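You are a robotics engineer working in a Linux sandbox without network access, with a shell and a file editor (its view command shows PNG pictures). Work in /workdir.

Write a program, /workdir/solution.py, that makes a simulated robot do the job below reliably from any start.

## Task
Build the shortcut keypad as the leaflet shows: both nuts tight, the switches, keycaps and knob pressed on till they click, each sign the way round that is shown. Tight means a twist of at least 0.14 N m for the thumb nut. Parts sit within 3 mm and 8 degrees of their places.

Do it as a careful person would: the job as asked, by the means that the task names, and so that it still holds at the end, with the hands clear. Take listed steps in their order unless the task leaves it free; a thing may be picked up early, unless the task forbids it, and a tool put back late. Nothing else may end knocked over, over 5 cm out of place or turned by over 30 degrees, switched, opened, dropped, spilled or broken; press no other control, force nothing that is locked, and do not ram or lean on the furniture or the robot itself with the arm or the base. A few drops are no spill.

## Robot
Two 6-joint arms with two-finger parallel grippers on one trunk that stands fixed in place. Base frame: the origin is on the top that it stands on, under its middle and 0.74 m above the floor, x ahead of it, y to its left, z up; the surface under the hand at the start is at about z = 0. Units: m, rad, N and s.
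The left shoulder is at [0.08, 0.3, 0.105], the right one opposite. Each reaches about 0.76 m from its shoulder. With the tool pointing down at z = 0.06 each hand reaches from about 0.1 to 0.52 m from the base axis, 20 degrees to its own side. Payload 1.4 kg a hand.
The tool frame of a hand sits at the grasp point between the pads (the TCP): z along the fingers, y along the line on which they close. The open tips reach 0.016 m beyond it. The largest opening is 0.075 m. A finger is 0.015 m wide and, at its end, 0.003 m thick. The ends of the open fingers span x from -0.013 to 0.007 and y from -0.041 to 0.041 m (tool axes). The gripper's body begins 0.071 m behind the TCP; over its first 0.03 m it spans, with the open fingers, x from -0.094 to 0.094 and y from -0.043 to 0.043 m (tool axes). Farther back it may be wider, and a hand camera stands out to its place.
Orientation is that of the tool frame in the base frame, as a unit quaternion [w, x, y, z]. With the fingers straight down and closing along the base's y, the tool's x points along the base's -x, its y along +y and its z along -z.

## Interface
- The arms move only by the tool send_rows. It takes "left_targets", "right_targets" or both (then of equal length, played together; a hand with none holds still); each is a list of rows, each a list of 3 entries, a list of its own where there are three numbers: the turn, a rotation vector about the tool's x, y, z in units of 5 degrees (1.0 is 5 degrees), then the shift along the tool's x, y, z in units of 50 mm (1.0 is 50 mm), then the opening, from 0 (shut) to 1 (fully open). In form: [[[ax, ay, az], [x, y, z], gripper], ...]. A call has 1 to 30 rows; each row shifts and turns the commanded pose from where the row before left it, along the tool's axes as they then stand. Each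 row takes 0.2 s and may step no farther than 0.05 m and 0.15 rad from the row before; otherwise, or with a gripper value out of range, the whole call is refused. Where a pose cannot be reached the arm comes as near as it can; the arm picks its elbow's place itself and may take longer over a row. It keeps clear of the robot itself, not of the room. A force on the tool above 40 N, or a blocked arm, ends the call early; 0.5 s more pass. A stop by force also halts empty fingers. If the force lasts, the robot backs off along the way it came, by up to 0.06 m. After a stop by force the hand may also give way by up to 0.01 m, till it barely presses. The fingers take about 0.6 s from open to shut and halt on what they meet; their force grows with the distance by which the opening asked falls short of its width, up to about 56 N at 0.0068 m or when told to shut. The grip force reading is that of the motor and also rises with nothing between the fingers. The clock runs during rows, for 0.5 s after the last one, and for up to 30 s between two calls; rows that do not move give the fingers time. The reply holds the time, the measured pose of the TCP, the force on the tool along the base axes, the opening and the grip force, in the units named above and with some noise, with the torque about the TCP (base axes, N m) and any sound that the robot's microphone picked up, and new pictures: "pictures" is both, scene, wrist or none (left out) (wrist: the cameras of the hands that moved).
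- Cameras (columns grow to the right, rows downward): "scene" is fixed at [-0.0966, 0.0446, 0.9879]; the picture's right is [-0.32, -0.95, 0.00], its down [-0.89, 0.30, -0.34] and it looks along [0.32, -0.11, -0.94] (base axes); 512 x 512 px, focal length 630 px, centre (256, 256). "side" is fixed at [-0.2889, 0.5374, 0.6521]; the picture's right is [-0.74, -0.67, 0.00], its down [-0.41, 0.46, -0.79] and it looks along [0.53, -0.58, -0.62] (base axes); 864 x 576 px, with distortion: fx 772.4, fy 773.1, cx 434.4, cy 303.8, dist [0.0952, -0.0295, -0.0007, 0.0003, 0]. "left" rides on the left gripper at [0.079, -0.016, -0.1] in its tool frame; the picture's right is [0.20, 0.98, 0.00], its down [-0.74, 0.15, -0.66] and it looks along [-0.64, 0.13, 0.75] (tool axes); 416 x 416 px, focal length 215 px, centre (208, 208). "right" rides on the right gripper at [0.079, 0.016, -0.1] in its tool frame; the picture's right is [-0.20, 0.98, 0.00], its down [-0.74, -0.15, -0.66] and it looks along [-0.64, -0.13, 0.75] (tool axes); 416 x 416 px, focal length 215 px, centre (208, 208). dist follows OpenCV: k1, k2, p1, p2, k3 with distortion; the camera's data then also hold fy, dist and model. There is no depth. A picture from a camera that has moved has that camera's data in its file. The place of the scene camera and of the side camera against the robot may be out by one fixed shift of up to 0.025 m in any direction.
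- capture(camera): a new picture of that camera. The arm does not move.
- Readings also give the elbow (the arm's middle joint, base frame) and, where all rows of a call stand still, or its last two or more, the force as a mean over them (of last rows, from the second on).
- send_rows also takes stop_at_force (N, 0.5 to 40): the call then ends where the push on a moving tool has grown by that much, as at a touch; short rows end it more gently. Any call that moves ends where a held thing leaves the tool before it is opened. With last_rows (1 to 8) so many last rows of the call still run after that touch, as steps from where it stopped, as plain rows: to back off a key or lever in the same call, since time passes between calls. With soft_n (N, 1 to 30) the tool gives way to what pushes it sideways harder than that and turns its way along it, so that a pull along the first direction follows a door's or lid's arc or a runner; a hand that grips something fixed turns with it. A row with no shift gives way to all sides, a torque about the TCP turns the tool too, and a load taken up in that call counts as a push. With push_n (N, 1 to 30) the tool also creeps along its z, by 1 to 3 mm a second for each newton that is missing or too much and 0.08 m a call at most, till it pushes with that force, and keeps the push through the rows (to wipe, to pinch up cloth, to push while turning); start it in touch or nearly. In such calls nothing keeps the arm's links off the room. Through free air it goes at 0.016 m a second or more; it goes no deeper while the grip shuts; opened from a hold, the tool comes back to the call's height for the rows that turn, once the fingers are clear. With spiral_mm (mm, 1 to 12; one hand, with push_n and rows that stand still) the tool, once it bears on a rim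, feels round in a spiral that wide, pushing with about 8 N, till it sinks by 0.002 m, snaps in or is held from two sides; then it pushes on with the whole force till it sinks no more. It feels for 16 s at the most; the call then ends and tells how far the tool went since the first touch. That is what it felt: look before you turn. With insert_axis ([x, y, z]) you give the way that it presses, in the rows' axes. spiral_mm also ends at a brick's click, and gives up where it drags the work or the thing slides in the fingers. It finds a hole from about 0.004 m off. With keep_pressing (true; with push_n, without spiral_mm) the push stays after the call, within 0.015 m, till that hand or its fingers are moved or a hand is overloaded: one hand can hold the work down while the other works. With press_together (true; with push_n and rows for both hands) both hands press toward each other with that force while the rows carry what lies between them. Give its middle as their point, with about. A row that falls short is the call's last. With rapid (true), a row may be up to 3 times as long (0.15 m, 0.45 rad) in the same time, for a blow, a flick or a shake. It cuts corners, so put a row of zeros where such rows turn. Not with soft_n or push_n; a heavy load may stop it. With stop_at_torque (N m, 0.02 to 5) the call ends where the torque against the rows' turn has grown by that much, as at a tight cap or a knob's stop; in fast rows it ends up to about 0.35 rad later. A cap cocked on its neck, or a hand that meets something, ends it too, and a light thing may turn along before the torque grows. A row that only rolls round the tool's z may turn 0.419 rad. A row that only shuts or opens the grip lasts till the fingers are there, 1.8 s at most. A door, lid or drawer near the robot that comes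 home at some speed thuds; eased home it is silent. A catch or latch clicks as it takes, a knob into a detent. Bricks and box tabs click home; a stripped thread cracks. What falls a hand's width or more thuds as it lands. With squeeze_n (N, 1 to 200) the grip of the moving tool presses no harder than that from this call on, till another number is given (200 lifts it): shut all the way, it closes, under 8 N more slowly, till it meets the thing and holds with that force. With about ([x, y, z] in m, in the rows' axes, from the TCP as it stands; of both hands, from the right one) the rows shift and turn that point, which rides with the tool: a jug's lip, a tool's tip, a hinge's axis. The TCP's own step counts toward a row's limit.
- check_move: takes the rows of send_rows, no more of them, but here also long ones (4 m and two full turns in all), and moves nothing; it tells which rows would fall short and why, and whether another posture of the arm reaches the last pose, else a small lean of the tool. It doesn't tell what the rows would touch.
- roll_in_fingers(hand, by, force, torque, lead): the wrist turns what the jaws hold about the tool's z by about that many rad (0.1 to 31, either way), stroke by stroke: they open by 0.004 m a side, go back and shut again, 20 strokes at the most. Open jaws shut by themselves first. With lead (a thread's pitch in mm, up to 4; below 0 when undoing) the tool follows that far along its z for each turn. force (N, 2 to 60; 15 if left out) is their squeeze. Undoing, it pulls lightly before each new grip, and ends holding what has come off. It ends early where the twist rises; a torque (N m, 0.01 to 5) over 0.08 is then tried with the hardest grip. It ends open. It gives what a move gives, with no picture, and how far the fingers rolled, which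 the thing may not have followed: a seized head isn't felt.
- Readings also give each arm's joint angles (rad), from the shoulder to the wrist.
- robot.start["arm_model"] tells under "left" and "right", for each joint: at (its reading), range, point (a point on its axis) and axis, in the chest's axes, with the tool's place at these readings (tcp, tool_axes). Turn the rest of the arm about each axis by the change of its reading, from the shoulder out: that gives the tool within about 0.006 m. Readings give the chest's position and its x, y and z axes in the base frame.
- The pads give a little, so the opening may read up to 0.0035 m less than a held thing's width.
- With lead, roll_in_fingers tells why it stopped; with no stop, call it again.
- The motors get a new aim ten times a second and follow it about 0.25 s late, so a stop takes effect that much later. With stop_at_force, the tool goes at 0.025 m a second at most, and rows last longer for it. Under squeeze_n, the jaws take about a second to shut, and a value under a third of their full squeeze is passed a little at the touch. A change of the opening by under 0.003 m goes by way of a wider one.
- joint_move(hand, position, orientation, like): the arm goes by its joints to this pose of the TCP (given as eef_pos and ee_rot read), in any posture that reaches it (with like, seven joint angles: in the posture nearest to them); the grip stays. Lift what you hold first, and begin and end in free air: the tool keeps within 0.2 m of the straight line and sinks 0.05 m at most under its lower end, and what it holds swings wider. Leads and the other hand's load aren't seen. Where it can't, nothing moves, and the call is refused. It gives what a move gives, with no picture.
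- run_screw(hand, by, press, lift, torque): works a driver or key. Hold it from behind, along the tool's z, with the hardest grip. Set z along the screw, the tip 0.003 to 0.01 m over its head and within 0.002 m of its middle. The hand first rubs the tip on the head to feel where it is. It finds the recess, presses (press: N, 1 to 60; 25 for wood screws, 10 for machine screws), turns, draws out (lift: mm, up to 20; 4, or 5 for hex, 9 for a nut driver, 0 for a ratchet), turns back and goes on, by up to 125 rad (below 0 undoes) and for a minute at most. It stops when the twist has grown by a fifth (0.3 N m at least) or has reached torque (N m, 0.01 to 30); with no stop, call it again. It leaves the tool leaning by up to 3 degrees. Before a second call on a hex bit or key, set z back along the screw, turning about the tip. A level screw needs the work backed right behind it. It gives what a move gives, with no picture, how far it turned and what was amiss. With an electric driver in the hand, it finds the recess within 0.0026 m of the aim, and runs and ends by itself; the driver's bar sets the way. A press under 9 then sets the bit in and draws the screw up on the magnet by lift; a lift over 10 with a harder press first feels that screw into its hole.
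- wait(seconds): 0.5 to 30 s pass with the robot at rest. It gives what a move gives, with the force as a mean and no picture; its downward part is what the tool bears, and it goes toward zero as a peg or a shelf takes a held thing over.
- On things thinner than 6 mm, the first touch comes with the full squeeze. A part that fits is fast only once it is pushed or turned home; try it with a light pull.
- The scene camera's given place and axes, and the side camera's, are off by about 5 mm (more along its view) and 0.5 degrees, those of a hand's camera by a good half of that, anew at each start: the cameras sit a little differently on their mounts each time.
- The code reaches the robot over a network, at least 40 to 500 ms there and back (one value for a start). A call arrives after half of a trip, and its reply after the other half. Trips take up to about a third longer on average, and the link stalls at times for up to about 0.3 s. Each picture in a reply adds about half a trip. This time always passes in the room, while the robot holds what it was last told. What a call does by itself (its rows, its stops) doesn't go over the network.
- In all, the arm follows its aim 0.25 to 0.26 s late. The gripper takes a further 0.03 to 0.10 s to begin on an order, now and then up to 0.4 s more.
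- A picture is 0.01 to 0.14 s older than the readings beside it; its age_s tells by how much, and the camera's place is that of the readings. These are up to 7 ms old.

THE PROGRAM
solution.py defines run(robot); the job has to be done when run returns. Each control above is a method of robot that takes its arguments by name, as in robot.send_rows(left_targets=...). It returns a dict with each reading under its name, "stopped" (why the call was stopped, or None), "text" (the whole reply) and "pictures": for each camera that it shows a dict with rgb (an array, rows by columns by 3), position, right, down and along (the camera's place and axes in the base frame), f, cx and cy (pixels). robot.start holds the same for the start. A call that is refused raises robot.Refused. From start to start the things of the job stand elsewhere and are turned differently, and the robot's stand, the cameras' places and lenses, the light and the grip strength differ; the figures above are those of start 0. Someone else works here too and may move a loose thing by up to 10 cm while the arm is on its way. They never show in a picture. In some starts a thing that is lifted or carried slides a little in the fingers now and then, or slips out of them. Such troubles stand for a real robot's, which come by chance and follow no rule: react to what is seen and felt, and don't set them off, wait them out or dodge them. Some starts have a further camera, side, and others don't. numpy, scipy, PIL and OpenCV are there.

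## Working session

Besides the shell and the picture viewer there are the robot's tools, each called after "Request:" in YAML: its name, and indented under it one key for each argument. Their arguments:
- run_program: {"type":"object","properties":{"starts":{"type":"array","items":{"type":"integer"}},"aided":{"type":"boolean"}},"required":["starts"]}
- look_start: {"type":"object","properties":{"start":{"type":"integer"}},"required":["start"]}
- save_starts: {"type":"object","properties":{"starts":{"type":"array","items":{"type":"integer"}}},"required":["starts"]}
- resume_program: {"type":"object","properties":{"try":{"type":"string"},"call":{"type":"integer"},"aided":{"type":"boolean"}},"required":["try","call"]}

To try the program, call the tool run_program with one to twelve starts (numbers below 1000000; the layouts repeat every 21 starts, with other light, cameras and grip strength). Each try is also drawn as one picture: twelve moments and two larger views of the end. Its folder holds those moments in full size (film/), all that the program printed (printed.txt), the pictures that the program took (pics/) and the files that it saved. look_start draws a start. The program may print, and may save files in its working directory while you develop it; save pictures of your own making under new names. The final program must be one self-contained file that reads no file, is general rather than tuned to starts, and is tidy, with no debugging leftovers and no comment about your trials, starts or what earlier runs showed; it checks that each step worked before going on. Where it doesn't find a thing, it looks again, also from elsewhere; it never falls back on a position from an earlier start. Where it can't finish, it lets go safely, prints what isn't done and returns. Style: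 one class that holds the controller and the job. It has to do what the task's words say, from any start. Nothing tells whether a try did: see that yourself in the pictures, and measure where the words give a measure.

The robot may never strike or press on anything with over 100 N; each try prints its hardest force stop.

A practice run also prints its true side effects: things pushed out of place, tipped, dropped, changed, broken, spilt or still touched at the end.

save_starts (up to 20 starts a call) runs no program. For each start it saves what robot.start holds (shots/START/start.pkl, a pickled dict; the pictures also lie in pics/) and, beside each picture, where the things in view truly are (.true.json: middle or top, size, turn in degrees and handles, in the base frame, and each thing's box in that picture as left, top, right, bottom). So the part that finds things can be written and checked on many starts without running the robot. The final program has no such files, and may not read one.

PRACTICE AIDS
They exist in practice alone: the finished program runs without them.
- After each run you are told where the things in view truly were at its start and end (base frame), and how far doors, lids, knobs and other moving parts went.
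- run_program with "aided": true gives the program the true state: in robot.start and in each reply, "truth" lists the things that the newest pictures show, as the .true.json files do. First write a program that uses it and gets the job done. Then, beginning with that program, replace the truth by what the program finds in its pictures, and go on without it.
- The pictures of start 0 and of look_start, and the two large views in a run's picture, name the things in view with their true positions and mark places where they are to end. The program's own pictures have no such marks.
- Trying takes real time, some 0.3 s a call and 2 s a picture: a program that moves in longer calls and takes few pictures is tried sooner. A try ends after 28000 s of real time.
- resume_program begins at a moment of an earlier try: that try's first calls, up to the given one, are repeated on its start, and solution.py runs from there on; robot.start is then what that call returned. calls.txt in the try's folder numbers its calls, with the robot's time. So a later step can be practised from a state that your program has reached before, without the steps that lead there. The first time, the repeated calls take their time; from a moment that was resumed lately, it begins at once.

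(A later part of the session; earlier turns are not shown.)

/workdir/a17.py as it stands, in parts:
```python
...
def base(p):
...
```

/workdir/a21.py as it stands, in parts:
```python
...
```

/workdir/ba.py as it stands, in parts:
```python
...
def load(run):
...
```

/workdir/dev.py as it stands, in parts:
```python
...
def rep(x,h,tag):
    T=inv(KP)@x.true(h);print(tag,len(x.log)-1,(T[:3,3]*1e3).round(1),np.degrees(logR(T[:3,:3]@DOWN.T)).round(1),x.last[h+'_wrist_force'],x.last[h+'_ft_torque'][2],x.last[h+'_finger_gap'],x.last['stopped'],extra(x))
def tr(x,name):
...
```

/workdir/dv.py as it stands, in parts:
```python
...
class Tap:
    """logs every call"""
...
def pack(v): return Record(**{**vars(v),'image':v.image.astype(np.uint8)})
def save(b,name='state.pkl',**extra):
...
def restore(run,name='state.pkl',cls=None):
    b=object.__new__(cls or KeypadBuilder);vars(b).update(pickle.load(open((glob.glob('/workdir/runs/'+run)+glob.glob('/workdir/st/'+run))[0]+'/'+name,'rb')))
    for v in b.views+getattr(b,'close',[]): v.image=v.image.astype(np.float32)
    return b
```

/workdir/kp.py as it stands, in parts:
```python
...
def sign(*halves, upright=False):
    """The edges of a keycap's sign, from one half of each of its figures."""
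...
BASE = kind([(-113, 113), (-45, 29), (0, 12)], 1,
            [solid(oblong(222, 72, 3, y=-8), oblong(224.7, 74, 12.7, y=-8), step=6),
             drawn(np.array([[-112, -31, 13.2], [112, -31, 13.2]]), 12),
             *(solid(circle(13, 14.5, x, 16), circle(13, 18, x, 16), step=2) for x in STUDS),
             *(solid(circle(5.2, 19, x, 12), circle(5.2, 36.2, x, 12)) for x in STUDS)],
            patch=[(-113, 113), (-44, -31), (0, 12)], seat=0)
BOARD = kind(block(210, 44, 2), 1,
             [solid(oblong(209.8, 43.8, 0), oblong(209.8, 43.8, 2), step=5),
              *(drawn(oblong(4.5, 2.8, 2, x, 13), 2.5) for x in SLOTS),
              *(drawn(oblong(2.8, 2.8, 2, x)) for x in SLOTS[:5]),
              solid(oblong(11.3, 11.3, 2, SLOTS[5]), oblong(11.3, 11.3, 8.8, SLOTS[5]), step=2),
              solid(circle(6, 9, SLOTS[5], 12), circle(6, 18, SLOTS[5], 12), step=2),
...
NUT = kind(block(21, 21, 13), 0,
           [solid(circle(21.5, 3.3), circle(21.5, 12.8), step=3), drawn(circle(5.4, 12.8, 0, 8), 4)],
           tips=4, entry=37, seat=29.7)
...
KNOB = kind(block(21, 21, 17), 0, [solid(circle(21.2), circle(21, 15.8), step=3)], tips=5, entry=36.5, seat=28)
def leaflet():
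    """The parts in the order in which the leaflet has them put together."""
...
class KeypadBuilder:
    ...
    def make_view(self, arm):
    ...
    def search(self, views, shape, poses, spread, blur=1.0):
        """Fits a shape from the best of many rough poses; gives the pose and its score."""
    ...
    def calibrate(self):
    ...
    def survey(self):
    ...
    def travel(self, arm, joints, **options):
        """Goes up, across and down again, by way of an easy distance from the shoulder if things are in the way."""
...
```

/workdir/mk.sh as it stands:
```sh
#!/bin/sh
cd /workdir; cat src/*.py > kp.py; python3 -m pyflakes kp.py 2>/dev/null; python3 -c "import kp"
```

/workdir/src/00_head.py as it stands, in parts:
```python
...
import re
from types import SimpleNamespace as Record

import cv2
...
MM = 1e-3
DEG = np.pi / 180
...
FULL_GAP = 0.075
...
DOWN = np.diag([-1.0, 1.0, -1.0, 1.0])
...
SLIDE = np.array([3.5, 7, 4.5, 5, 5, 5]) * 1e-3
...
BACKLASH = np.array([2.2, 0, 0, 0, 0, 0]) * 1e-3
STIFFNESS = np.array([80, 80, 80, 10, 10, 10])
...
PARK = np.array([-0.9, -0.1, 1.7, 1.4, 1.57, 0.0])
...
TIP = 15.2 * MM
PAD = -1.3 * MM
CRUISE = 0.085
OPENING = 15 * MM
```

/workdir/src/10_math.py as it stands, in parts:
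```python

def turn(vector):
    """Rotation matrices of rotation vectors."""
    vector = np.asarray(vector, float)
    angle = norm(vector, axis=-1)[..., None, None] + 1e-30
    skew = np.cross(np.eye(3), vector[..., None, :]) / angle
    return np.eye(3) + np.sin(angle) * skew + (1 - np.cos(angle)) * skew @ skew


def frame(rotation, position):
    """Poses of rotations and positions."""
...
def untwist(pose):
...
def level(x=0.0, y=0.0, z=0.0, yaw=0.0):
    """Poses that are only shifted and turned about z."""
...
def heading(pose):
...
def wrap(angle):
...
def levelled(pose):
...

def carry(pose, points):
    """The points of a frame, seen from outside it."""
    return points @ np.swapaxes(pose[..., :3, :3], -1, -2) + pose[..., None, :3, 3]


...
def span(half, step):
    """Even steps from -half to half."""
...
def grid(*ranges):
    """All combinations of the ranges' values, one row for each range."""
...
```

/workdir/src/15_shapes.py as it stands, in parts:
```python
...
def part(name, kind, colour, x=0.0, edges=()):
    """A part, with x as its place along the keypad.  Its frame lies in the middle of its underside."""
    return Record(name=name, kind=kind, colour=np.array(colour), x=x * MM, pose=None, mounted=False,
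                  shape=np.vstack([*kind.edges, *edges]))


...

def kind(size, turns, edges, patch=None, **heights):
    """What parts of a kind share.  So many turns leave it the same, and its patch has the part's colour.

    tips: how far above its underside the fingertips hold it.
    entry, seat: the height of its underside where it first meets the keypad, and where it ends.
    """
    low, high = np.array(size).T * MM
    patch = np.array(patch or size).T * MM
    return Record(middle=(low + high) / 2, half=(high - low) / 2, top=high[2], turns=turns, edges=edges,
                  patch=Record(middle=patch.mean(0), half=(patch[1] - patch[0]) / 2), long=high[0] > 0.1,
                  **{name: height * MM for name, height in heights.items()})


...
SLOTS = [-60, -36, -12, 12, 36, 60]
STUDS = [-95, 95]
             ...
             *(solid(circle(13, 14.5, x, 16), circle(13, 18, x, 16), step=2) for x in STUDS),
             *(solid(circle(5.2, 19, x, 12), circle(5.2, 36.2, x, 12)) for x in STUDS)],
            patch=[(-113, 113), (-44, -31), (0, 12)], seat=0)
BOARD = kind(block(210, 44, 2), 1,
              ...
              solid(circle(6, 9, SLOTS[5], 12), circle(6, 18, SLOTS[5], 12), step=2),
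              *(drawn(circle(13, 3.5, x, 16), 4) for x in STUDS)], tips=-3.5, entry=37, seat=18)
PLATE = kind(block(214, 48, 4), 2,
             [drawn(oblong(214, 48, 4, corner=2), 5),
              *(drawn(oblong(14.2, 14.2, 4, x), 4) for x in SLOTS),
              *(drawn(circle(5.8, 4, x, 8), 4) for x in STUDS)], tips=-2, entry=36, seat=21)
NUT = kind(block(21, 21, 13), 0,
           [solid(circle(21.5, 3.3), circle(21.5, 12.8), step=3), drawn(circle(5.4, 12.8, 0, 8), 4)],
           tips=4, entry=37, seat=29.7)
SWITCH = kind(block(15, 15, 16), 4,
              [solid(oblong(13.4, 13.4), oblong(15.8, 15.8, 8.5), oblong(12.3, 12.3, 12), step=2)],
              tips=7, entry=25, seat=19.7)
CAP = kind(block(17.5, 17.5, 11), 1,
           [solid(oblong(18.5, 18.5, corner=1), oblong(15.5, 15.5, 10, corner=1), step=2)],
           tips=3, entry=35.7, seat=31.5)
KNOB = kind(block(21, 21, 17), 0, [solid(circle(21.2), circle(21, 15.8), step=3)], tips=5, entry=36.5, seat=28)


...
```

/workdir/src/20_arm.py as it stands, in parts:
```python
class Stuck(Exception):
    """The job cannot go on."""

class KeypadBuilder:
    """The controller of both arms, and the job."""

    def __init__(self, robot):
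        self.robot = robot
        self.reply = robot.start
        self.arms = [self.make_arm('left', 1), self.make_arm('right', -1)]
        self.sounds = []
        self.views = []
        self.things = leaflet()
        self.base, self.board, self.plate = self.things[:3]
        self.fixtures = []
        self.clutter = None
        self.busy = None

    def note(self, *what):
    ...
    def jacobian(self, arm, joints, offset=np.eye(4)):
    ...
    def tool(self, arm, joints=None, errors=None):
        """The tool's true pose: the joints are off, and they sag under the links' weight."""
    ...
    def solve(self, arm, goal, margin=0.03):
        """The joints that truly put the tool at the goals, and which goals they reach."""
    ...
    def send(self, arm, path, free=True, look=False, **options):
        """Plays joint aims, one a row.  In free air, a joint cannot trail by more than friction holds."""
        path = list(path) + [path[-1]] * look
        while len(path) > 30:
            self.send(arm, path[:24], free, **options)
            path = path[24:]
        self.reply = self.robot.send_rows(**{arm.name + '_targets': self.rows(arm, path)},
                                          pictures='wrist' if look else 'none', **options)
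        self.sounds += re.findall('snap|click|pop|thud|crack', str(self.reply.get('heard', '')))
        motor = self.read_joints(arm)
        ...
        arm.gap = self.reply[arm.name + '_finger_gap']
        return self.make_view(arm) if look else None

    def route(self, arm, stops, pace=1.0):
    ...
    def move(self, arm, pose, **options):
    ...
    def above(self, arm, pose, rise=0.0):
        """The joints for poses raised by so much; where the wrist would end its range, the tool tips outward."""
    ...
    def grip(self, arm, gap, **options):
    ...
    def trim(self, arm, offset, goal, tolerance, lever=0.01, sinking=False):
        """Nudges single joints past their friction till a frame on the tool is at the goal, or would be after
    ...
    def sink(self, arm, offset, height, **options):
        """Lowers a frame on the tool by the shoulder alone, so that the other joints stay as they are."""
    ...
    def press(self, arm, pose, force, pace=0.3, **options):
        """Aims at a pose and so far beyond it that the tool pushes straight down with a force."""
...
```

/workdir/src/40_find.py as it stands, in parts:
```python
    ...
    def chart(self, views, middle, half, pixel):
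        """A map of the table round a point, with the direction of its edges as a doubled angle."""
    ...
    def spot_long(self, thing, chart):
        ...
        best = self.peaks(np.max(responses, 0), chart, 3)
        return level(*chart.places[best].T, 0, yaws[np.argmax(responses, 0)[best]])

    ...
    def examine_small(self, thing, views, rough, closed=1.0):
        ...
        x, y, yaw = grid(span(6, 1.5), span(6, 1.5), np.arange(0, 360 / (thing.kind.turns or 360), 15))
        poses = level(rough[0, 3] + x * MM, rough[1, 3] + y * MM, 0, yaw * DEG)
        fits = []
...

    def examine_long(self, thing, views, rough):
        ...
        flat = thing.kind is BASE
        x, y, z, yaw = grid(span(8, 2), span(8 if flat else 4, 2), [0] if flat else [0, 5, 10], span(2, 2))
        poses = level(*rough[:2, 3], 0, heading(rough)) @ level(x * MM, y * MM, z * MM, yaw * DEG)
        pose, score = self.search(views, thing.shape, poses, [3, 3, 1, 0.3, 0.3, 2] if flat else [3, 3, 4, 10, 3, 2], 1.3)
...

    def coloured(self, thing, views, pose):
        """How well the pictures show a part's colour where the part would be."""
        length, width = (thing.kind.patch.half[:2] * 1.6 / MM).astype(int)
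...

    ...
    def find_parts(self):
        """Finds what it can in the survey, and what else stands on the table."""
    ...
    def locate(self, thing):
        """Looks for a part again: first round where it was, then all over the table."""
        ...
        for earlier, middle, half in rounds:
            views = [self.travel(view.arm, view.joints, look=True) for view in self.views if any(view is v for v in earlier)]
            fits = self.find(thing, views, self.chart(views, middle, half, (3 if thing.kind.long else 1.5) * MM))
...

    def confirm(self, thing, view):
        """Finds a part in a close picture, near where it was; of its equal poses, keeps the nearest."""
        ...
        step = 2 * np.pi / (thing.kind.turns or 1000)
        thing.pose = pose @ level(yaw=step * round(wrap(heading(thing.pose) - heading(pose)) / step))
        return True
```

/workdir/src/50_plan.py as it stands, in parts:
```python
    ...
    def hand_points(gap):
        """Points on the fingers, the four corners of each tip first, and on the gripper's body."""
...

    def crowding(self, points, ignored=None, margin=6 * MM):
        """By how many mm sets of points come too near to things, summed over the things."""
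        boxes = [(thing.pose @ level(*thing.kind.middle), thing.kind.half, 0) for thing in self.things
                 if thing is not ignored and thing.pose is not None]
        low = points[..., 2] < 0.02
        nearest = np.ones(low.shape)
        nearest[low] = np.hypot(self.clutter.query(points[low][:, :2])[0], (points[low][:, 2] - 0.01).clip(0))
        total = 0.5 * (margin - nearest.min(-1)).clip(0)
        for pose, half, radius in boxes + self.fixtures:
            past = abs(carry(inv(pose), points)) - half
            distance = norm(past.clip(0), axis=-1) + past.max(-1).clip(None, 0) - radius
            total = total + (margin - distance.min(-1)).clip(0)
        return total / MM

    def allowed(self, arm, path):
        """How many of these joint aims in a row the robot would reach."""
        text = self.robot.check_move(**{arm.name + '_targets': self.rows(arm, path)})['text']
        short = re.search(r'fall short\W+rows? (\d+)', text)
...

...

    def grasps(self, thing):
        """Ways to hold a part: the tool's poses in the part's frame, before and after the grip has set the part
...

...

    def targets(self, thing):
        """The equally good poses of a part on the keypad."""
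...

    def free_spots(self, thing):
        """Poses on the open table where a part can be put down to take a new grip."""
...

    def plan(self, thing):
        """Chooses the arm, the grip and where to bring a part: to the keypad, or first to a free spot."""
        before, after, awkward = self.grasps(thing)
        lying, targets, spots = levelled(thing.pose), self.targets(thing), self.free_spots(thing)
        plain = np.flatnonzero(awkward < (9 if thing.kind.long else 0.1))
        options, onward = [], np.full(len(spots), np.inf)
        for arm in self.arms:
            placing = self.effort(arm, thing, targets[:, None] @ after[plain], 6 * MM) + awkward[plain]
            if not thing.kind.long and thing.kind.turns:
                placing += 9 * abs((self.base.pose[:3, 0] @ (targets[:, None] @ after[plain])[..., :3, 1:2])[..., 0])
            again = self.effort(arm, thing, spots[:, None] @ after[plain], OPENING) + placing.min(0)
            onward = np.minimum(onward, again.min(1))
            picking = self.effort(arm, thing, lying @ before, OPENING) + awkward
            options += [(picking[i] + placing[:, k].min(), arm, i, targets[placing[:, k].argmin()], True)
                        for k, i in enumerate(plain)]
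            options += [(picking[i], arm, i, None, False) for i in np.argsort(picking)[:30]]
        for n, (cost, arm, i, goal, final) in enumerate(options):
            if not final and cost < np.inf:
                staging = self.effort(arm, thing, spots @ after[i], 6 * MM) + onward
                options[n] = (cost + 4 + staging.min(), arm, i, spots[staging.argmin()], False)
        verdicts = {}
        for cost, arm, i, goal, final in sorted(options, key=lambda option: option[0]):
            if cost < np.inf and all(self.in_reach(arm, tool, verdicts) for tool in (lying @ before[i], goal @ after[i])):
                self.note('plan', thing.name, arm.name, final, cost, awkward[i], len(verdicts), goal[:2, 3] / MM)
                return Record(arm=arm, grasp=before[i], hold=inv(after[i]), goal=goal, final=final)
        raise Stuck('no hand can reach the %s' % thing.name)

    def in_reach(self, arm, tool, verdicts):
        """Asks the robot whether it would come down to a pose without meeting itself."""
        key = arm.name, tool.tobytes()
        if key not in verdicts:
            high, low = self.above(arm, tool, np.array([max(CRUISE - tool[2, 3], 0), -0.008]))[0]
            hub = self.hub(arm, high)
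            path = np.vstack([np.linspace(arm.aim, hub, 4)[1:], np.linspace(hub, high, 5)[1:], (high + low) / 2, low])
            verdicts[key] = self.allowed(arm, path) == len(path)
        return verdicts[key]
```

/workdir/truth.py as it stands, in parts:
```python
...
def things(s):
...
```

```bash
cd /workdir; python3 - <<'E'
import re
def sub(f,a,b,n=1):
    s=open(f).read(); assert s.count(a)>=1,(f,a); open(f,'w').write(s.replace(a,b) if n==0 else s.replace(a,b,n))
sub('src/15_shapes.py',"pose=None, mounted=False,","pose=None, slot=None,")
sub('src/15_shapes.py',"""    tips: how far above its underside the fingertips hold it.
""","""    handle, width, tips: where along it the fingers hold it, how far apart, and how far above its underside.
""")
sub('src/15_shapes.py',"def kind(size, turns, edges, patch=None, **heights):","def kind(size, turns, edges, patch=None, handle=0, **lengths):")
sub('src/15_shapes.py',"**{name: height * MM for name, height in heights.items()})","handle=handle * MM, **{name: length * MM for name, length in lengths.items()})")
sub('src/15_shapes.py',"for x in STUDS)], tips=-3.5, entry=37, seat=18)","for x in STUDS)],\n             handle=SLOTS[5], width=11.3, tips=4, entry=37, seat=18)")
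sub('src/15_shapes.py',"tips=-2, entry=36, seat=21","width=48, tips=-3, entry=37, seat=21")
sub('src/15_shapes.py',"tips=4, entry=37, seat=29.7","width=21.5, tips=4, entry=37, seat=29.7")
sub('src/15_shapes.py',"tips=7, entry=25,","width=15.5, tips=7, entry=25,")
sub('src/15_shapes.py',"tips=3, entry=35.7","width=18, tips=3, entry=35.7")
sub('src/15_shapes.py',"step=3)], tips=5, entry=36.5","step=3)],\n            width=21, tips=5, entry=36.5")
sub('src/40_find.py',"rough[1, 3] + y * MM, 0, yaw * DEG)","rough[1, 3] + y * MM, rough[2, 3], yaw * DEG)")
sub('src/20_arm.py','''class KeypadBuilder:''','''class Mishap(Exception):
    """A step went wrong and may be tried again."""


class KeypadBuilder:''')
sub('src/20_arm.py','''        while len(path) > 30:
            self.send(arm, path[:24], free, **options)
            path = path[24:]
''','''        if len(path) > 30:
            self.send(arm, path[:24], free, **options)
            return self.send(arm, path[24:], free, look, **options)
''')
sub('src/20_arm.py','''        return self.make_view(arm) if look else None
''','''        if arm.load and arm.gap < arm.load.kind.width - 5 * MM:
            raise Mishap('the %s slipped out of the fingers' % arm.load.name)
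        if self.reply['stopped'] and 'stop_at_torque' not in options:
            raise Mishap('the %s arm was stopped: %s' % (arm.name, self.reply['stopped']))
        return self.make_view(arm) if look else None
''')
sub('src/20_arm.py',"        self.base, self.board, self.plate = self.things[:3]\n","        self.base, self.board, self.plate = self.things[:3]\n        self.base.slot = np.eye(4)\n")
sub('src/00_head.py',"OPENING = 15 * MM\n","OPENING = 15 * MM\nHOVER = 35 * MM\nGIVE = 0.1 * MM\n")
s=open('src/50_plan.py').read()
a=s.index('    def crowding');b=s.index('    def allowed')
s=s[:a]+'''    def crowding(self, points, ignored=None, margin=6 * MM):
        """By how many mm sets of points come too near to things, summed over the things."""
        boxes = [(thing.pose @ level(*thing.kind.middle), thing.kind.half, 0) for thing in self.things
                 if thing is not ignored and thing.pose is not None]
        low = points[..., 2] < 0.02
        nearest = np.ones(low.shape)
        nearest[low] = np.hypot(self.clutter.query(points[low][:, :2], distance_upper_bound=margin)[0],
                                (points[low][:, 2] - 0.01).clip(0))
        total = 0.5 * (margin - nearest.min(-1)).clip(0)
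        for pose, half, radius in boxes + self.fixtures:
            near = (abs(points - pose[:3, 3]) < abs(pose[:3, :3]) @ half + radius + margin).all(-1)
            past, distance = abs(carry(inv(pose), points[near])) - half, np.ones(near.shape)
            distance[near] = norm(past.clip(0), axis=-1) + past.max(-1).clip(None, 0) - radius
            total = total + (margin - distance.min(-1)).clip(0)
        return total / MM

'''+s[b:]
a=s.index('    def grasps');b=s.index('    def targets')
s=s[:a]+'''    def grasps(self, kind):
        """Ways to hold a part: the tool's poses in the part's frame, before and after the grip has set the part
        straight between the pads, and how awkward each is."""
        if kind is PLATE:
            yaw, pitch, roll, along = grid([0, 180], span(15, 15), span(10, 10), [0, -20, 20])
        else:
            yaw, pitch, roll, along = grid(np.arange(0, 360, 90 if kind.turns else 15), span(45, 15), span(24, 12), 0)
        shift = kind.handle - (along + 20 * (kind is PLATE)) * MM * np.cos(yaw * DEG)
        poses = []
        for tipped in (roll, roll * (kind is PLATE)):
            lean = frame(turn(np.outer(pitch, [0, DEG, 0])) @ turn(np.outer(tipped, [DEG, 0, 0])), [0, 0, 0])
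            spin = level(yaw=yaw * DEG) @ DOWN @ lean @ level(-PAD, 0, 4 * MM - TIP)
            lowest = carry(spin, self.hand_points(kind.width)[:8])[..., 2].min(1)
            poses.append(level(shift, 0, kind.tips - lowest) @ spin)
        return *poses, (abs(pitch) / 15) ** 1.3 + abs(roll) / 4 + abs(along) / 15

    def effort(self, arm, thing, tools, opening):
        """What speaks against these poses of the tool; infinite where they are out of reach."""
        joints, reached = self.solve(arm, tools, 0.05)
        effort, joints, tools = np.full(reached.shape, np.inf), joints[reached], tools[reached]
        if reached.any():
            room = np.minimum(joints - arm.limits[:, 0], arm.limits[:, 1] - joints).min(-1)
            crowded = self.crowding(carry(tools, self.hand_points(thing.kind.width + opening)), thing)
            cramped = (0.2 - norm(tools[:, :2, 3] - arm.points[0, :2], axis=-1)).clip(0) * 20
            effort[reached] = 0.6 * crowded + 4 * (0.2 - room).clip(0) + cramped + 0.2 * abs(joints[:, 0])
        return effort

'''+s[b:]
a=s.index('    def plan(')
s=s[:a]+'''    def plan(self, thing):
        """Chooses the arm, the grip and where to bring a part: to the keypad, or first to a free spot."""
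        before, after, awkward = self.grasps(thing.kind)
        plain = np.flatnonzero(awkward < (2.1 if thing.kind.long else 0.1))
        targets, direct, picks, places, verdicts = self.targets(thing), [], [], [], {}
        for arm in self.arms:
            tools = targets[:, None] @ after[plain]
            placing = self.effort(arm, thing, tools, 6 * MM)
            if thing.kind in (SWITCH, CAP):
                placing += 9 * abs(tools[..., :3, 1] @ self.base.pose[:3, 0])
            picking = self.effort(arm, thing, thing.pose @ before, OPENING) + awkward
            direct += [(picking[i] + placing[:, k].min(), arm, i, targets[placing[:, k].argmin()], True)
                       for k, i in enumerate(plain)]
            picks.append(picking)
            places.append(placing.min(0) + awkward[plain])

        def staged():
            spots = self.free_spots(thing)
            onward = np.min([self.effort(arm, thing, spots[:, None] @ after[plain], OPENING) + placing
                             for arm, placing in zip(self.arms, places)], (0, 2))
            for arm, picking in zip(self.arms, picks):
                best = np.argsort(picking)[:40]
                staging = self.effort(arm, thing, spots @ after[best, None], 6 * MM) + onward
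                yield from ((picking[i] + 4 + costs.min(), arm, i, spots[costs.argmin()], False)
                            for i, costs in zip(best, staging))

        for limit, more in ((4 + np.min(picks) + np.min(places), list), (np.inf, staged)):
            for cost, arm, i, goal, final in sorted([*direct, *more()], key=lambda option: option[0]):
                tools = thing.pose @ before[i], goal @ after[i]
                if cost < limit and all(self.in_reach(arm, tool, verdicts) for tool in tools):
                    self.note('plan', thing.name, arm.name, final, cost, awkward[i], len(verdicts), goal[:2, 3] / MM)
                    return Record(arm=arm, grasp=before[i], hold=inv(after[i]), goal=goal, final=final)
        raise Stuck('no hand can reach the %s' % thing.name)

    def in_reach(self, arm, tool, verdicts):
        """Asks the robot whether it would come down to a pose without meeting itself."""
        key = arm.name, tool.tobytes()
        if key not in verdicts:
            (high, low), reached = self.above(arm, tool, np.array([max(CRUISE - tool[2, 3], HOVER), -0.01]))
            hub = self.hub(arm, high)
            path = np.vstack([np.linspace(arm.aim, hub, 4)[1:], np.linspace(hub, high, 5)[1:], (high + low) / 2, low])
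            verdicts[key] = reached.all() and self.allowed(arm, path) == len(path)
        return verdicts[key]
'''
open('src/50_plan.py','w').write(s)
E
./mk.sh; (python3 a21.py 1: 63 > o1.txt 2>&1 & python3 a21.py 1:5 64 66 68 > o2.txt 2>&1; wait); cat o1.txt o2.txt | tr -s ' ' | paste -s -d' ' | sed 's/ plan/\nplan/g'
```

```text
63 48s [] [554. -34.1] 2939 Traceback (most recent call last):  File "/workdir/a21.py", line 12, in <module>  t=time.time();b.plan(th);th.pose=b.targets(th)[0];print(' %.1fs'%(time.time()-t))  ~~~~~~^^^^  File "/workdir/kp.py", line 964, in
plan  if thing.kind in (SWITCH, CAP):  ^^^^^^^^^^^^^^^^^^^^^^^^^^^ ValueError: The truth value of an array with more than one element is ambiguous. Use a.any() or a.all() 64 49s [] [610.6 -72.2] 2438 Traceback (most recent call last):  File "/workdir/a21.py", line 12, in <module>  t=time.time();b.plan(th);th.pose=b.targets(th)[0];print(' %.1fs'%(time.time()-t))  ~~~~~~^^^^  File "/workdir/kp.py", line 964, in
plan  if thing.kind in (SWITCH, CAP):  ^^^^^^^^^^^^^^^^^^^^^^^^^^^ ValueError: The truth value of an array with more than one element is ambiguous. Use a.any() or a.all()
```

```bash
cd /workdir; python3 - <<'E'
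def sub(f,a,b,n=1):
    s=open(f).read(); assert s.count(a)>=1,(f,a); open(f,'w').write(s.replace(a,b) if n==0 else s.replace(a,b,n))
sub('src/00_head.py',"from types import SimpleNamespace as Record\n","")
sub('src/10_math.py','''def turn(vector):''','''class Record:
    """A plain bundle of named values."""

    def __init__(self, **values):
        vars(self).update(values)


def turn(vector):''')
sub('src/10_math.py','''def carry(pose''','''def at_height(pose, z):
    return level(0, 0, z - pose[2, 3]) @ pose


def carry(pose''')
sub('src/40_find.py',"views = [self.travel(view.arm, view.joints, look=True) for view in self.views if any(view is v for v in earlier)]","views = [self.travel(view.arm, view.joints, look=True) for view in self.views if view in earlier]")
sub('src/40_find.py',"""        thing.pose = pose @ level(yaw=step * round(wrap(heading(thing.pose) - heading(pose)) / step))
""","""        thing.pose = pose @ level(yaw=step * round(wrap(heading(thing.pose) - heading(pose)) / step))
""")
sub('src/40_find.py',"poses = level(*rough[:2, 3], 0, heading(rough)) @ level(x * MM, y * MM, z * MM, yaw * DEG)","poses = rough @ level(x * MM, y * MM, z * MM, yaw * DEG)")
sub('src/40_find.py',"[0] if flat else [0, 5, 10], span(2, 2))","[0] if flat else [-5, 0, 5], span(2, 2))")
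sub('src/40_find.py',"return level(*chart.places[best].T, 0, yaws[","return level(*chart.places[best].T, 5 * MM * (kind is not BASE), yaws[")
E
cat > src/60_handle.py <<'E'

    # ------------------------------------------------------------------ watching the keypad and the hand

    def keypad_shape(self, eye, floor):
        """The edges of the keypad, as far as it is built, that lie above a height and can be seen from a point."""
        shapes = []
        for thing in self.things:
            if thing.slot is not None:
                shape = thing.shape.reshape(-1, 4, 3) @ thing.slot[:3, :3].T
                shape[:, 0] += thing.slot[:3, 3]
                points, shown = carry(self.base.pose, shape[:, 0]), shape[:, 0, 2] > floor
                for other in self.things:
                    if other is not thing and other.pose is not None:
                        box = inv(other.pose @ level(*other.kind.middle))
                        start, way = carry(box, points), (eye - points) @ box[:3, :3].T
                        near, far = np.sort([(side * other.kind.half - start) / way for side in (-1, 1)], 0)
                        shown &= near.max(1).clip(0) > far.min(1)
                shapes.append(shape[shown].reshape(-1, 12))
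        return np.vstack(shapes)

    def place_keypad(self, pose):
        for thing in self.things:
            if thing.slot is not None:
                thing.pose = pose @ thing.slot

    def watch_keypad(self, view, reach=0):
        """Fits the keypad's topmost layer to a picture, from up to so many mm off; gives the score."""
        floor = max(thing.kind.seat for thing in self.things[:3] if thing.slot is not None)
        shape = self.keypad_shape(view.camera[:3, 3], floor + MM)
        x, y, z, yaw = grid(span(reach, 1.5), span(reach, 1.5), span(reach / 2, 3), span(reach / 4, 1.5))
        poses = self.base.pose @ level(x * MM, y * MM, z * MM, yaw * DEG)
        pose, score = self.search([view], shape, poses, [2, 2, 2, 0.7, 0.7, 1], 1.2)
        self.note('keypad', score, untwist(inv(self.base.pose) @ pose) / np.repeat([MM, DEG], 3), view, shape, pose)
        if score > 0.3:
            self.place_keypad(pose)
        return score

    def watch_load(self, view, spread, reach=0):
        """Fits the held part to a picture.  The spread is along and about the part's own axes, turned so that
        the pads lie along y."""
        arm = view.arm
        thing, pose = arm.load, view.tool @ arm.hold
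        across = level(yaw=heading(inv(arm.hold)))
        shape = (thing.shape.reshape(-1, 4, 3) @ across[:3, :3]).reshape(-1, 12)
        poses = pose @ across @ level(0, 0, span(reach, 1) * MM)
        fitted, score = self.search([view], shape, poses, spread)
        self.note('load', score, untwist(inv(pose @ across) @ fitted) / np.repeat([MM, DEG], 3), view, shape, fitted)
        thing.pose = fitted @ inv(across)
        arm.hold = inv(view.tool) @ thing.pose
        return score

    # ------------------------------------------------------------------ handling

    def push(self, arm):
        """The force with which the tool pushes down, from how far the joints trail their aims."""
        return -np.linalg.solve(self.jacobian(arm, arm.motor).T, STIFFNESS * (arm.aim - arm.motor))[2]

    def touch_table(self, arm, tool, depth):
        """Lowers the open fingers from a pose onto the table, expected so far below; gives the table's height."""
        for beyond in (0, 6 * MM):
            self.press(arm, level(0, 0, -depth - beyond) @ tool, 6)
            if self.push(arm) > 3:
                break
        lowest = carry(self.tool(arm), self.hand_points(arm.gap)[:8])[:, 2].min()
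        self.note('table', lowest / MM, self.push(arm))
        return lowest + GIVE * self.push(arm)

    def pick(self, thing, plan):
        """Looks at a part from close by and grips it.  Gives False if it has to be planned anew."""
        arm, kind, planned = plan.arm, thing.kind, thing.pose
        arm.opening = (kind.width + OPENING) / FULL_GAP
        view = self.travel(arm, self.above(arm, planned @ plan.grasp, HOVER)[0], look=True)
        if not self.confirm(thing, view):
            self.locate(thing)
            return False
        if abs(wrap(heading(thing.pose) - heading(planned))) > 20 * DEG:
            return False
        clear = level(0, 0, min(kind.top - kind.tips + 5 * MM, 14 * MM)) @ thing.pose @ plan.grasp
        self.move(arm, clear)
        self.trim(arm, np.eye(4), clear, 1.5 * MM, 0)
        if not kind.long:
            table = self.touch_table(arm, thing.pose @ plan.grasp, kind.tips)
            eye = view.camera[:3, 3]
            thing.pose[:3, 3] += (eye - thing.pose[:3, 3]) * (table - thing.pose[2, 3]) / (eye[2] - thing.pose[2, 3])
        self.move(arm, thing.pose @ plan.grasp, pace=0.3, free=not kind.long)
        self.trim(arm, np.eye(4), thing.pose @ plan.grasp, 0.8 * MM, kind.half[0])
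        view = self.send(arm, [arm.aim], look=True)
        spread = [2, 2, 2, 2, 2, 1] if kind.long else [2, 2, 0.3, 0.1, 0.1, 3]
        pose, score = self.search([view], thing.shape, thing.pose @ level(*grid(span(3, 1), span(3, 1)) * MM), spread)
        self.note('before', score, untwist(inv(thing.pose) @ pose) / np.repeat([MM, DEG], 3), view, thing.shape, pose)
        self.grip(arm, 0, squeeze_n=25)
        self.note('gap', arm.gap / MM)
        if abs(arm.gap - kind.width + MM) > 2.5 * MM:
            self.release(arm)
            raise Mishap('the fingers missed the %s' % thing.name)
        arm.load, arm.hold = thing, self.settled(inv(view.tool) @ pose, plan.hold, kind)
        return True

    @staticmethod
    def settled(found, planned, kind):
        """Where a part comes to lie in the hand when the pads have centred it and set it straight."""
        handle = level(kind.handle, 0, kind.tips + 4 * MM) if kind is not PLATE else level(inv(planned)[0, 3])
        shift = (found @ handle - planned @ handle)[:3, 3] * [1, 0, 1]
        return frame(np.eye(3), shift) @ planned

    def release(self, arm, room=10 * MM):
        """Takes the push off and opens the fingers."""
        arm.load, arm.opening = None, (arm.gap + room) / FULL_GAP
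        self.send(arm, [arm.motor])

    def set_down(self, thing, goal, arm):
        """Puts the held part on the table."""
        tool = goal @ inv(arm.hold)
        self.travel(arm, self.above(arm, tool, 15 * MM)[0])
        self.press(arm, tool, 6)
        self.move(arm, self.tool(arm), free=False)
        thing.pose = at_height(levelled(self.tool(arm) @ arm.hold), 0)
        self.release(arm)

    def align(self, arm, slot, height):
        """Trims and looks by turns, till the held part would sink onto a pose on the keypad."""
        kind = arm.load.kind
        lever = kind.half[0] * bool(kind.turns)
        for _ in range(3):
            self.trim(arm, arm.hold, self.base.pose @ at_height(slot, height), 0.3 * MM, lever, sinking=True)
            if kind.long:
                break
            before = self.base.pose @ slot
            view = self.send(arm, [arm.aim], look=True)
            arm.load.pose = view.tool @ arm.hold
            self.watch_keypad(view)
            if norm((self.base.pose @ slot - before)[:2, 3]) < 0.3 * MM:
                break

    def mount(self, thing, goal, arm):
        """Brings the held part over its place and lowers it, a little aside each time, till it goes in."""
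        kind, slot = thing.kind, inv(self.base.pose) @ goal
        away = np.sign((goal @ inv(arm.hold) @ -arm.mount[:, 3] + goal[:, 3]) @ goal[:, 1]) * 0.032 * kind.long
        first = self.base.pose @ at_height(slot, 0.052) @ level(0, away)
        view = self.travel(arm, self.above(arm, first @ inv(arm.hold))[0], look=True)
        self.watch_load(view, [2, 1, 3, 3, 3, 2] if kind.long else [0.4, 0.3, 2, 1, 3, 1], 3)
        if self.watch_keypad(view, 6) < 0.3:
            raise Mishap('the keypad is not where it was')
        if kind.long:
            view = self.move(arm, self.base.pose @ at_height(slot, kind.entry + 7 * MM) @ level(0, away) @ inv(arm.hold), look=True)
            self.watch_load(view, [2, 1, 2, 2, 2, 1])
            self.watch_keypad(view)
        for x, y in HOPS:
            aim = slot @ level(x * MM, y * MM)
            self.move(arm, self.base.pose @ at_height(aim, kind.entry + 5 * MM) @ inv(arm.hold))
            self.align(arm, aim, kind.entry)
            self.sink(arm, arm.hold, (self.base.pose @ at_height(aim, kind.entry - 6 * MM))[2, 3])
            now = inv(self.base.pose) @ self.tool(arm) @ arm.hold
            self.note('sunk', (x, y), untwist(inv(at_height(slot, kind.entry)) @ now) / np.repeat([MM, DEG], 3), self.push(arm), self.sounds)
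            if now[2, 3] < kind.entry - 2.5 * MM:
                break
        else:
            raise Mishap('the %s does not go in' % thing.name)
        for force in (3, 3) if kind.long or kind is NUT else (3, 15):
            self.press(arm, self.base.pose @ at_height(now, kind.seat) @ inv(arm.hold), force)
            now = inv(self.base.pose) @ self.tool(arm) @ arm.hold
            self.note('pressed', untwist(inv(slot) @ now) / np.repeat([MM, DEG], 3), self.push(arm), self.sounds)
        self.move(arm, self.tool(arm), free=False)
        now = inv(self.base.pose) @ self.tool(arm) @ arm.hold
        self.note('eased', untwist(inv(slot) @ now) / np.repeat([MM, DEG], 3), self.push(arm), self.sounds)
        self.release(arm)
        thing.slot, thing.pose = slot, self.base.pose @ slot

    # ------------------------------------------------------------------ the nuts

    def stroke_poses(self, nut, height, yaws):
        return self.base.pose @ level(nut.x, 0, height + TIP, yaws) @ DOWN @ level(-PAD)

    def stroke_range(self, arm, nut):
        """The longest run of turns, clockwise from above, in which a hand can work on a nut."""
        yaws = -np.arange(72) * 5 * DEG
        tools = self.stroke_poses(nut, 0.028, yaws)
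        joints, efforts = self.solve(arm, tools)[0], self.effort(arm, nut, tools, OPENING)
        for count in (35, 28, 21, 14):
            windows = (np.arange(72)[:, None] + np.arange(count)) % 72
            costs = efforts[windows].max(1) + 99 * (abs(np.diff(joints[windows, 5])).max(1) > 1)
            for start in np.argsort(costs)[:12:4]:
                path = joints[windows[start, ::3]]
                path = np.vstack([np.linspace(arm.aim, path[0], 6)[1:], path])
                if costs[start] < 4 + (35 - count) / 3 and self.allowed(arm, path) == len(path):
                    self.note('window', arm.name, count, costs[start])
                    return yaws[start] - np.arange(count) * 5 * DEG
        raise Stuck('no hand can turn the %s' % nut.name)

    def sweep(self, arm, nut, height, yaws, **options):
        """Turns the hand about a nut."""
        joints = self.solve(arm, self.stroke_poses(nut, height, yaws))[0]
        ahead = np.tanh(np.gradient(joints, axis=0) / 0.01) * (SLIDE + BACKLASH)
        self.send(arm, joints + ahead, **options)

    def tighten(self, nut, arm):
        """Runs a nut down its stud stroke by stroke, then draws it tight."""
        yaws, height, turned = self.stroke_range(arm, nut), 0.032, 0
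        wide = (NUT.width + 12 * MM) / FULL_GAP
        rows = len(yaws) // 5 + 1
        now = heading(inv(self.base.pose) @ self.tool(arm) @ DOWN)
        now = yaws.mean() + wrap(now - yaws.mean())
        while turned < 20 * np.pi:
            arm.opening = wide
            self.sweep(arm, nut, height, np.linspace(now, yaws[0], int(abs(now - yaws[0]) / (23 * DEG)) + 2), rapid=True)
            self.grip(arm, 0, squeeze_n=10)
            gap = arm.gap
            self.sweep(arm, nut, height, np.linspace(yaws[0], yaws[-1], rows + 1)[1:], rapid=True, free=False, stop_at_torque=0.1)
            now = yaws.mean() + wrap(heading(inv(self.base.pose) @ self.tool(arm) @ DOWN) - yaws.mean())
            turned += yaws[0] - now
            height = max(0.032 - turned / (2 * np.pi) * 0.5 * MM, 0.029)
            stopped = self.reply['stopped']
            self.note('stroke', turned / DEG, gap / MM, (inv(self.stroke_poses(nut, height, now)) @ self.tool(arm))[:3, 3] / MM, self.reply[arm.name + '_ft_torque'][2] * 100, stopped)
            self.release(arm, 12 * MM)
            if stopped:
                middle = yaws.mean() + 25 * DEG
                self.sweep(arm, nut, height, np.linspace(now, middle, int(abs(now - middle) / (23 * DEG)) + 2), rapid=True)
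                self.grip(arm, 0, squeeze_n=30)
                self.sweep(arm, nut, height - 5 * MM, np.linspace(middle, middle - 45 * DEG, 20), free=False, stop_at_torque=0.17)
                now = yaws.mean() + wrap(heading(inv(self.base.pose) @ self.tool(arm) @ DOWN) - yaws.mean())
                stopped = self.reply['stopped']
                self.note('draw', (middle - now) / DEG, self.reply[arm.name + '_ft_torque'][2] * 100, stopped)
                self.release(arm, 12 * MM)
                if stopped:
                    nut.slot = at_height(nut.slot, 25 * MM)
                    return
        raise Stuck('the %s does not get tight' % nut.name)
E
cat > src/70_job.py <<'E'

    # ------------------------------------------------------------------ the job

    def fit(self, thing):
        """Brings one part from the table to its place."""
        for _ in range(8):
            if thing.pose is None and not self.locate(thing):
                raise Stuck('the %s is nowhere to be seen' % thing.name)
            plan = self.plan(thing)
            if not self.pick(thing, plan):
                continue
            if not plan.final:
                self.set_down(thing, plan.goal, plan.arm)
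                continue
            self.mount(thing, plan.goal, plan.arm)
            if thing.kind is NUT:
                self.tighten(thing, plan.arm)
            return
        raise Stuck('the %s could not be fitted' % thing.name)

    def build(self):
        if not self.views:
            self.survey()
            self.calibrate()
            self.find_parts()
        for thing in self.things:
            if thing.slot is None:
                self.note('checkpoint', thing.name)
                self.fit(thing)
        if self.busy:
            self.travel(self.busy, PARK)
E
python3 - <<'E'
s=open('/workdir/src/00_head.py').read()
s+="HOPS = [(0, 0), (0, 0), (1.2, 0), (-1.2, 0), (0, 1.2), (0, -1.2), (2, 1), (-2, -1), (2, -1), (-2, 1)]\n"
open('/workdir/src/00_head.py','w').write(s)
E
cat >> dv.py <<'E'
KINDS=dict(base=BASE,board=BOARD,plate=PLATE,nut=NUT,switch=SWITCH,keycap=CAP,knob=KNOB)
def rekind(b):
    for t,n in zip(b.things,leaflet()): t.kind,t.shape,t.colour=n.kind,n.shape,n.colour
    return b
def fmt(x):
    if isinstance(x,np.ndarray): return '['+' '.join('%.1f'%v for v in x.ravel())+']'
    if isinstance(x,(float,np.floating)): return '%.2f'%x if abs(x)<1 else '%.1f'%x
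    return str(x)
class Dev(KeypadBuilder):
    """logs notes to log.txt, fits to fits.pkl, checkpoints to cp_N.pkl"""
    calls0=0;stop=None
    def calls(s): return s.calls0+len(s.robot.log)-1
    def note(s,*w):
        if w[0]=='checkpoint':
            pickle.dump({**{k:v for k,v in vars(s).items() if k not in('robot','reply','views','fits')},'views':[Record(**{**vars(v),'image':None,'free':None}) for v in s.views],'calls0':s.calls()},open('cp_%s.pkl'%w[1].replace(' ','_'),'wb'))
            if not s.calls0 and w[1]=='board': save(s)
        k=[i for i,x in enumerate(w) if hasattr(x,'camera')]
        if k:
            v=w[k[0]];s.fits=getattr(s,'fits',[]);w,rest=w[:k[0]]+('#%d'%len(s.fits),),w[k[0]+1:]
            s.fits.append((w[0],s.calls(),Record(**{**vars(pack(v)),'arm':Record(name=v.arm.name,lens=v.arm.lens)}),*[np.array(x,np.float32) for x in rest],s.reply.get('truth')))
        open('log.txt','a').write('%d %.0fs '%(s.calls(),s.reply['clock'])+' '.join(map(fmt,w))+'\n')
        if w[0]=='checkpoint' and w[1]==s.stop: raise KeyboardInterrupt
def session(robot,cls=Dev,resume=None,stop=None,job=None):
    import traceback
    r=Tap(robot)
    if resume:
        b=object.__new__(cls);vars(b).update(pickle.load(open(glob.glob('/workdir/runs/'+resume[0])[0]+'/cp_%s.pkl'%resume[1],'rb')));rekind(b);b.robot=r;b.reply=robot.start
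    else: b=cls(r)
    b.stop=stop
    try: (job or cls.build)(b)
    except KeyboardInterrupt: pass
    except Exception as e: open('log.txt','a').write(traceback.format_exc());print('EXC',repr(e)[:200])
    finally:
        pickle.dump(getattr(b,'fits',[]),open('fits.pkl','wb'));pickle.dump([(n,k,{a:c for a,c in x.items() if a!='pictures'}) for n,k,x in r.log],open('log.pkl','wb'));print('cpu %.0f'%time.process_time())
E
cat > solution.py <<'E'
import sys; sys.path.insert(0,'/workdir')
from dv import *
def run(robot): session(robot,stop='red switch')
E
./mk.sh; (python3 a21.py 1: 63 > o1.txt 2>&1 & python3 a21.py 1:5 64 66 68 > o2.txt 2>&1; wait); cat o1.txt o2.txt | tr -s ' ' | paste -s -d' ' | sed 's/ plan/\nplan/g'
```

```text
63 46s [] [554. -34.1] 2939 
plan board right True 0.3 0.0 2 [210.3 -9.7]  0.3s 
plan plate left True 1.0 0.0 2 [210.2 -9.6]  0.2s 
plan first nut left True 0.3 0.0 2 [212.2 85.4]  1.1s 
plan second nut right True 1.7 0.0 2 [ 208.1 -104.6]  1.1s 
plan red switch left True 4.8 0.0 2 [211.6 50.3]  0.2s 
plan blue switch left True 2.8 0.0 2 [211. 26.3]  0.2s 
plan yellow switch right True 3.1 0.0 2 [210.5 2.3]  0.3s 
plan green switch right True 3.1 0.0 2 [210. -21.7]  0.3s 
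plan brown switch right True 3.1 0.0 2 [209.5 -45.6]  0.2s 
plan teal keycap left True 3.4 0.0 2 [211.5 50.4]  0.3s 
plan orange keycap left True 1.5 0.0 2 [210.9 26.4]  0.3s 
plan purple keycap right False 6.1 0.0 2 [ 280. -140.]  1.5s 
plan pink keycap right False 7.4 0.0 2 [ 280. -140.]  1.6s 
plan cream keycap right False 6.5 0.0 2 [ 280. -140.]  1.6s 
plan knob right True 0.2 0.0 2 [208.9 -69.6]  1.2s 64 43s [] [610.6 -72.2] 2438 
plan board right True 0.8 0.0 2 [120.4 -72.5]  0.3s 
plan plate right True 2.4 0.0 2 [120.4 -72.4]  0.2s 
plan first nut left True 2.0 0.0 2 [ 122.8 -167.3]  1.3s 
plan second nut left True 0.3 0.0 2 [118.2 22.6]  1.1s 66 40s [] [550.8 -52.4] 3012 
plan board left True 0.3 0.0 2 [218.8 -12.4]  0.2s 
plan plate right True 2.8 0.0 2 [218.8 -12.4]  0.1s 
plan first nut left True 0.3 0.0 2 [214.2 82.5]  0.7s 
plan second nut left True 0.3 0.0 2 [ 223.1 -107.3]  0.9s 68 33s [] [616.5 349. ] 2622 
plan board left True 0.6 0.0 2 [232.1 323.8]  0.2s 
plan plate left True 2.4 0.0 2 [232. 323.8]  0.1s 
plan first nut left True 0.1 0.0 2 [223. 418.3]  0.7s 
plan second nut left True 0.2 0.0 2 [240.7 229.2]  0.6s
```

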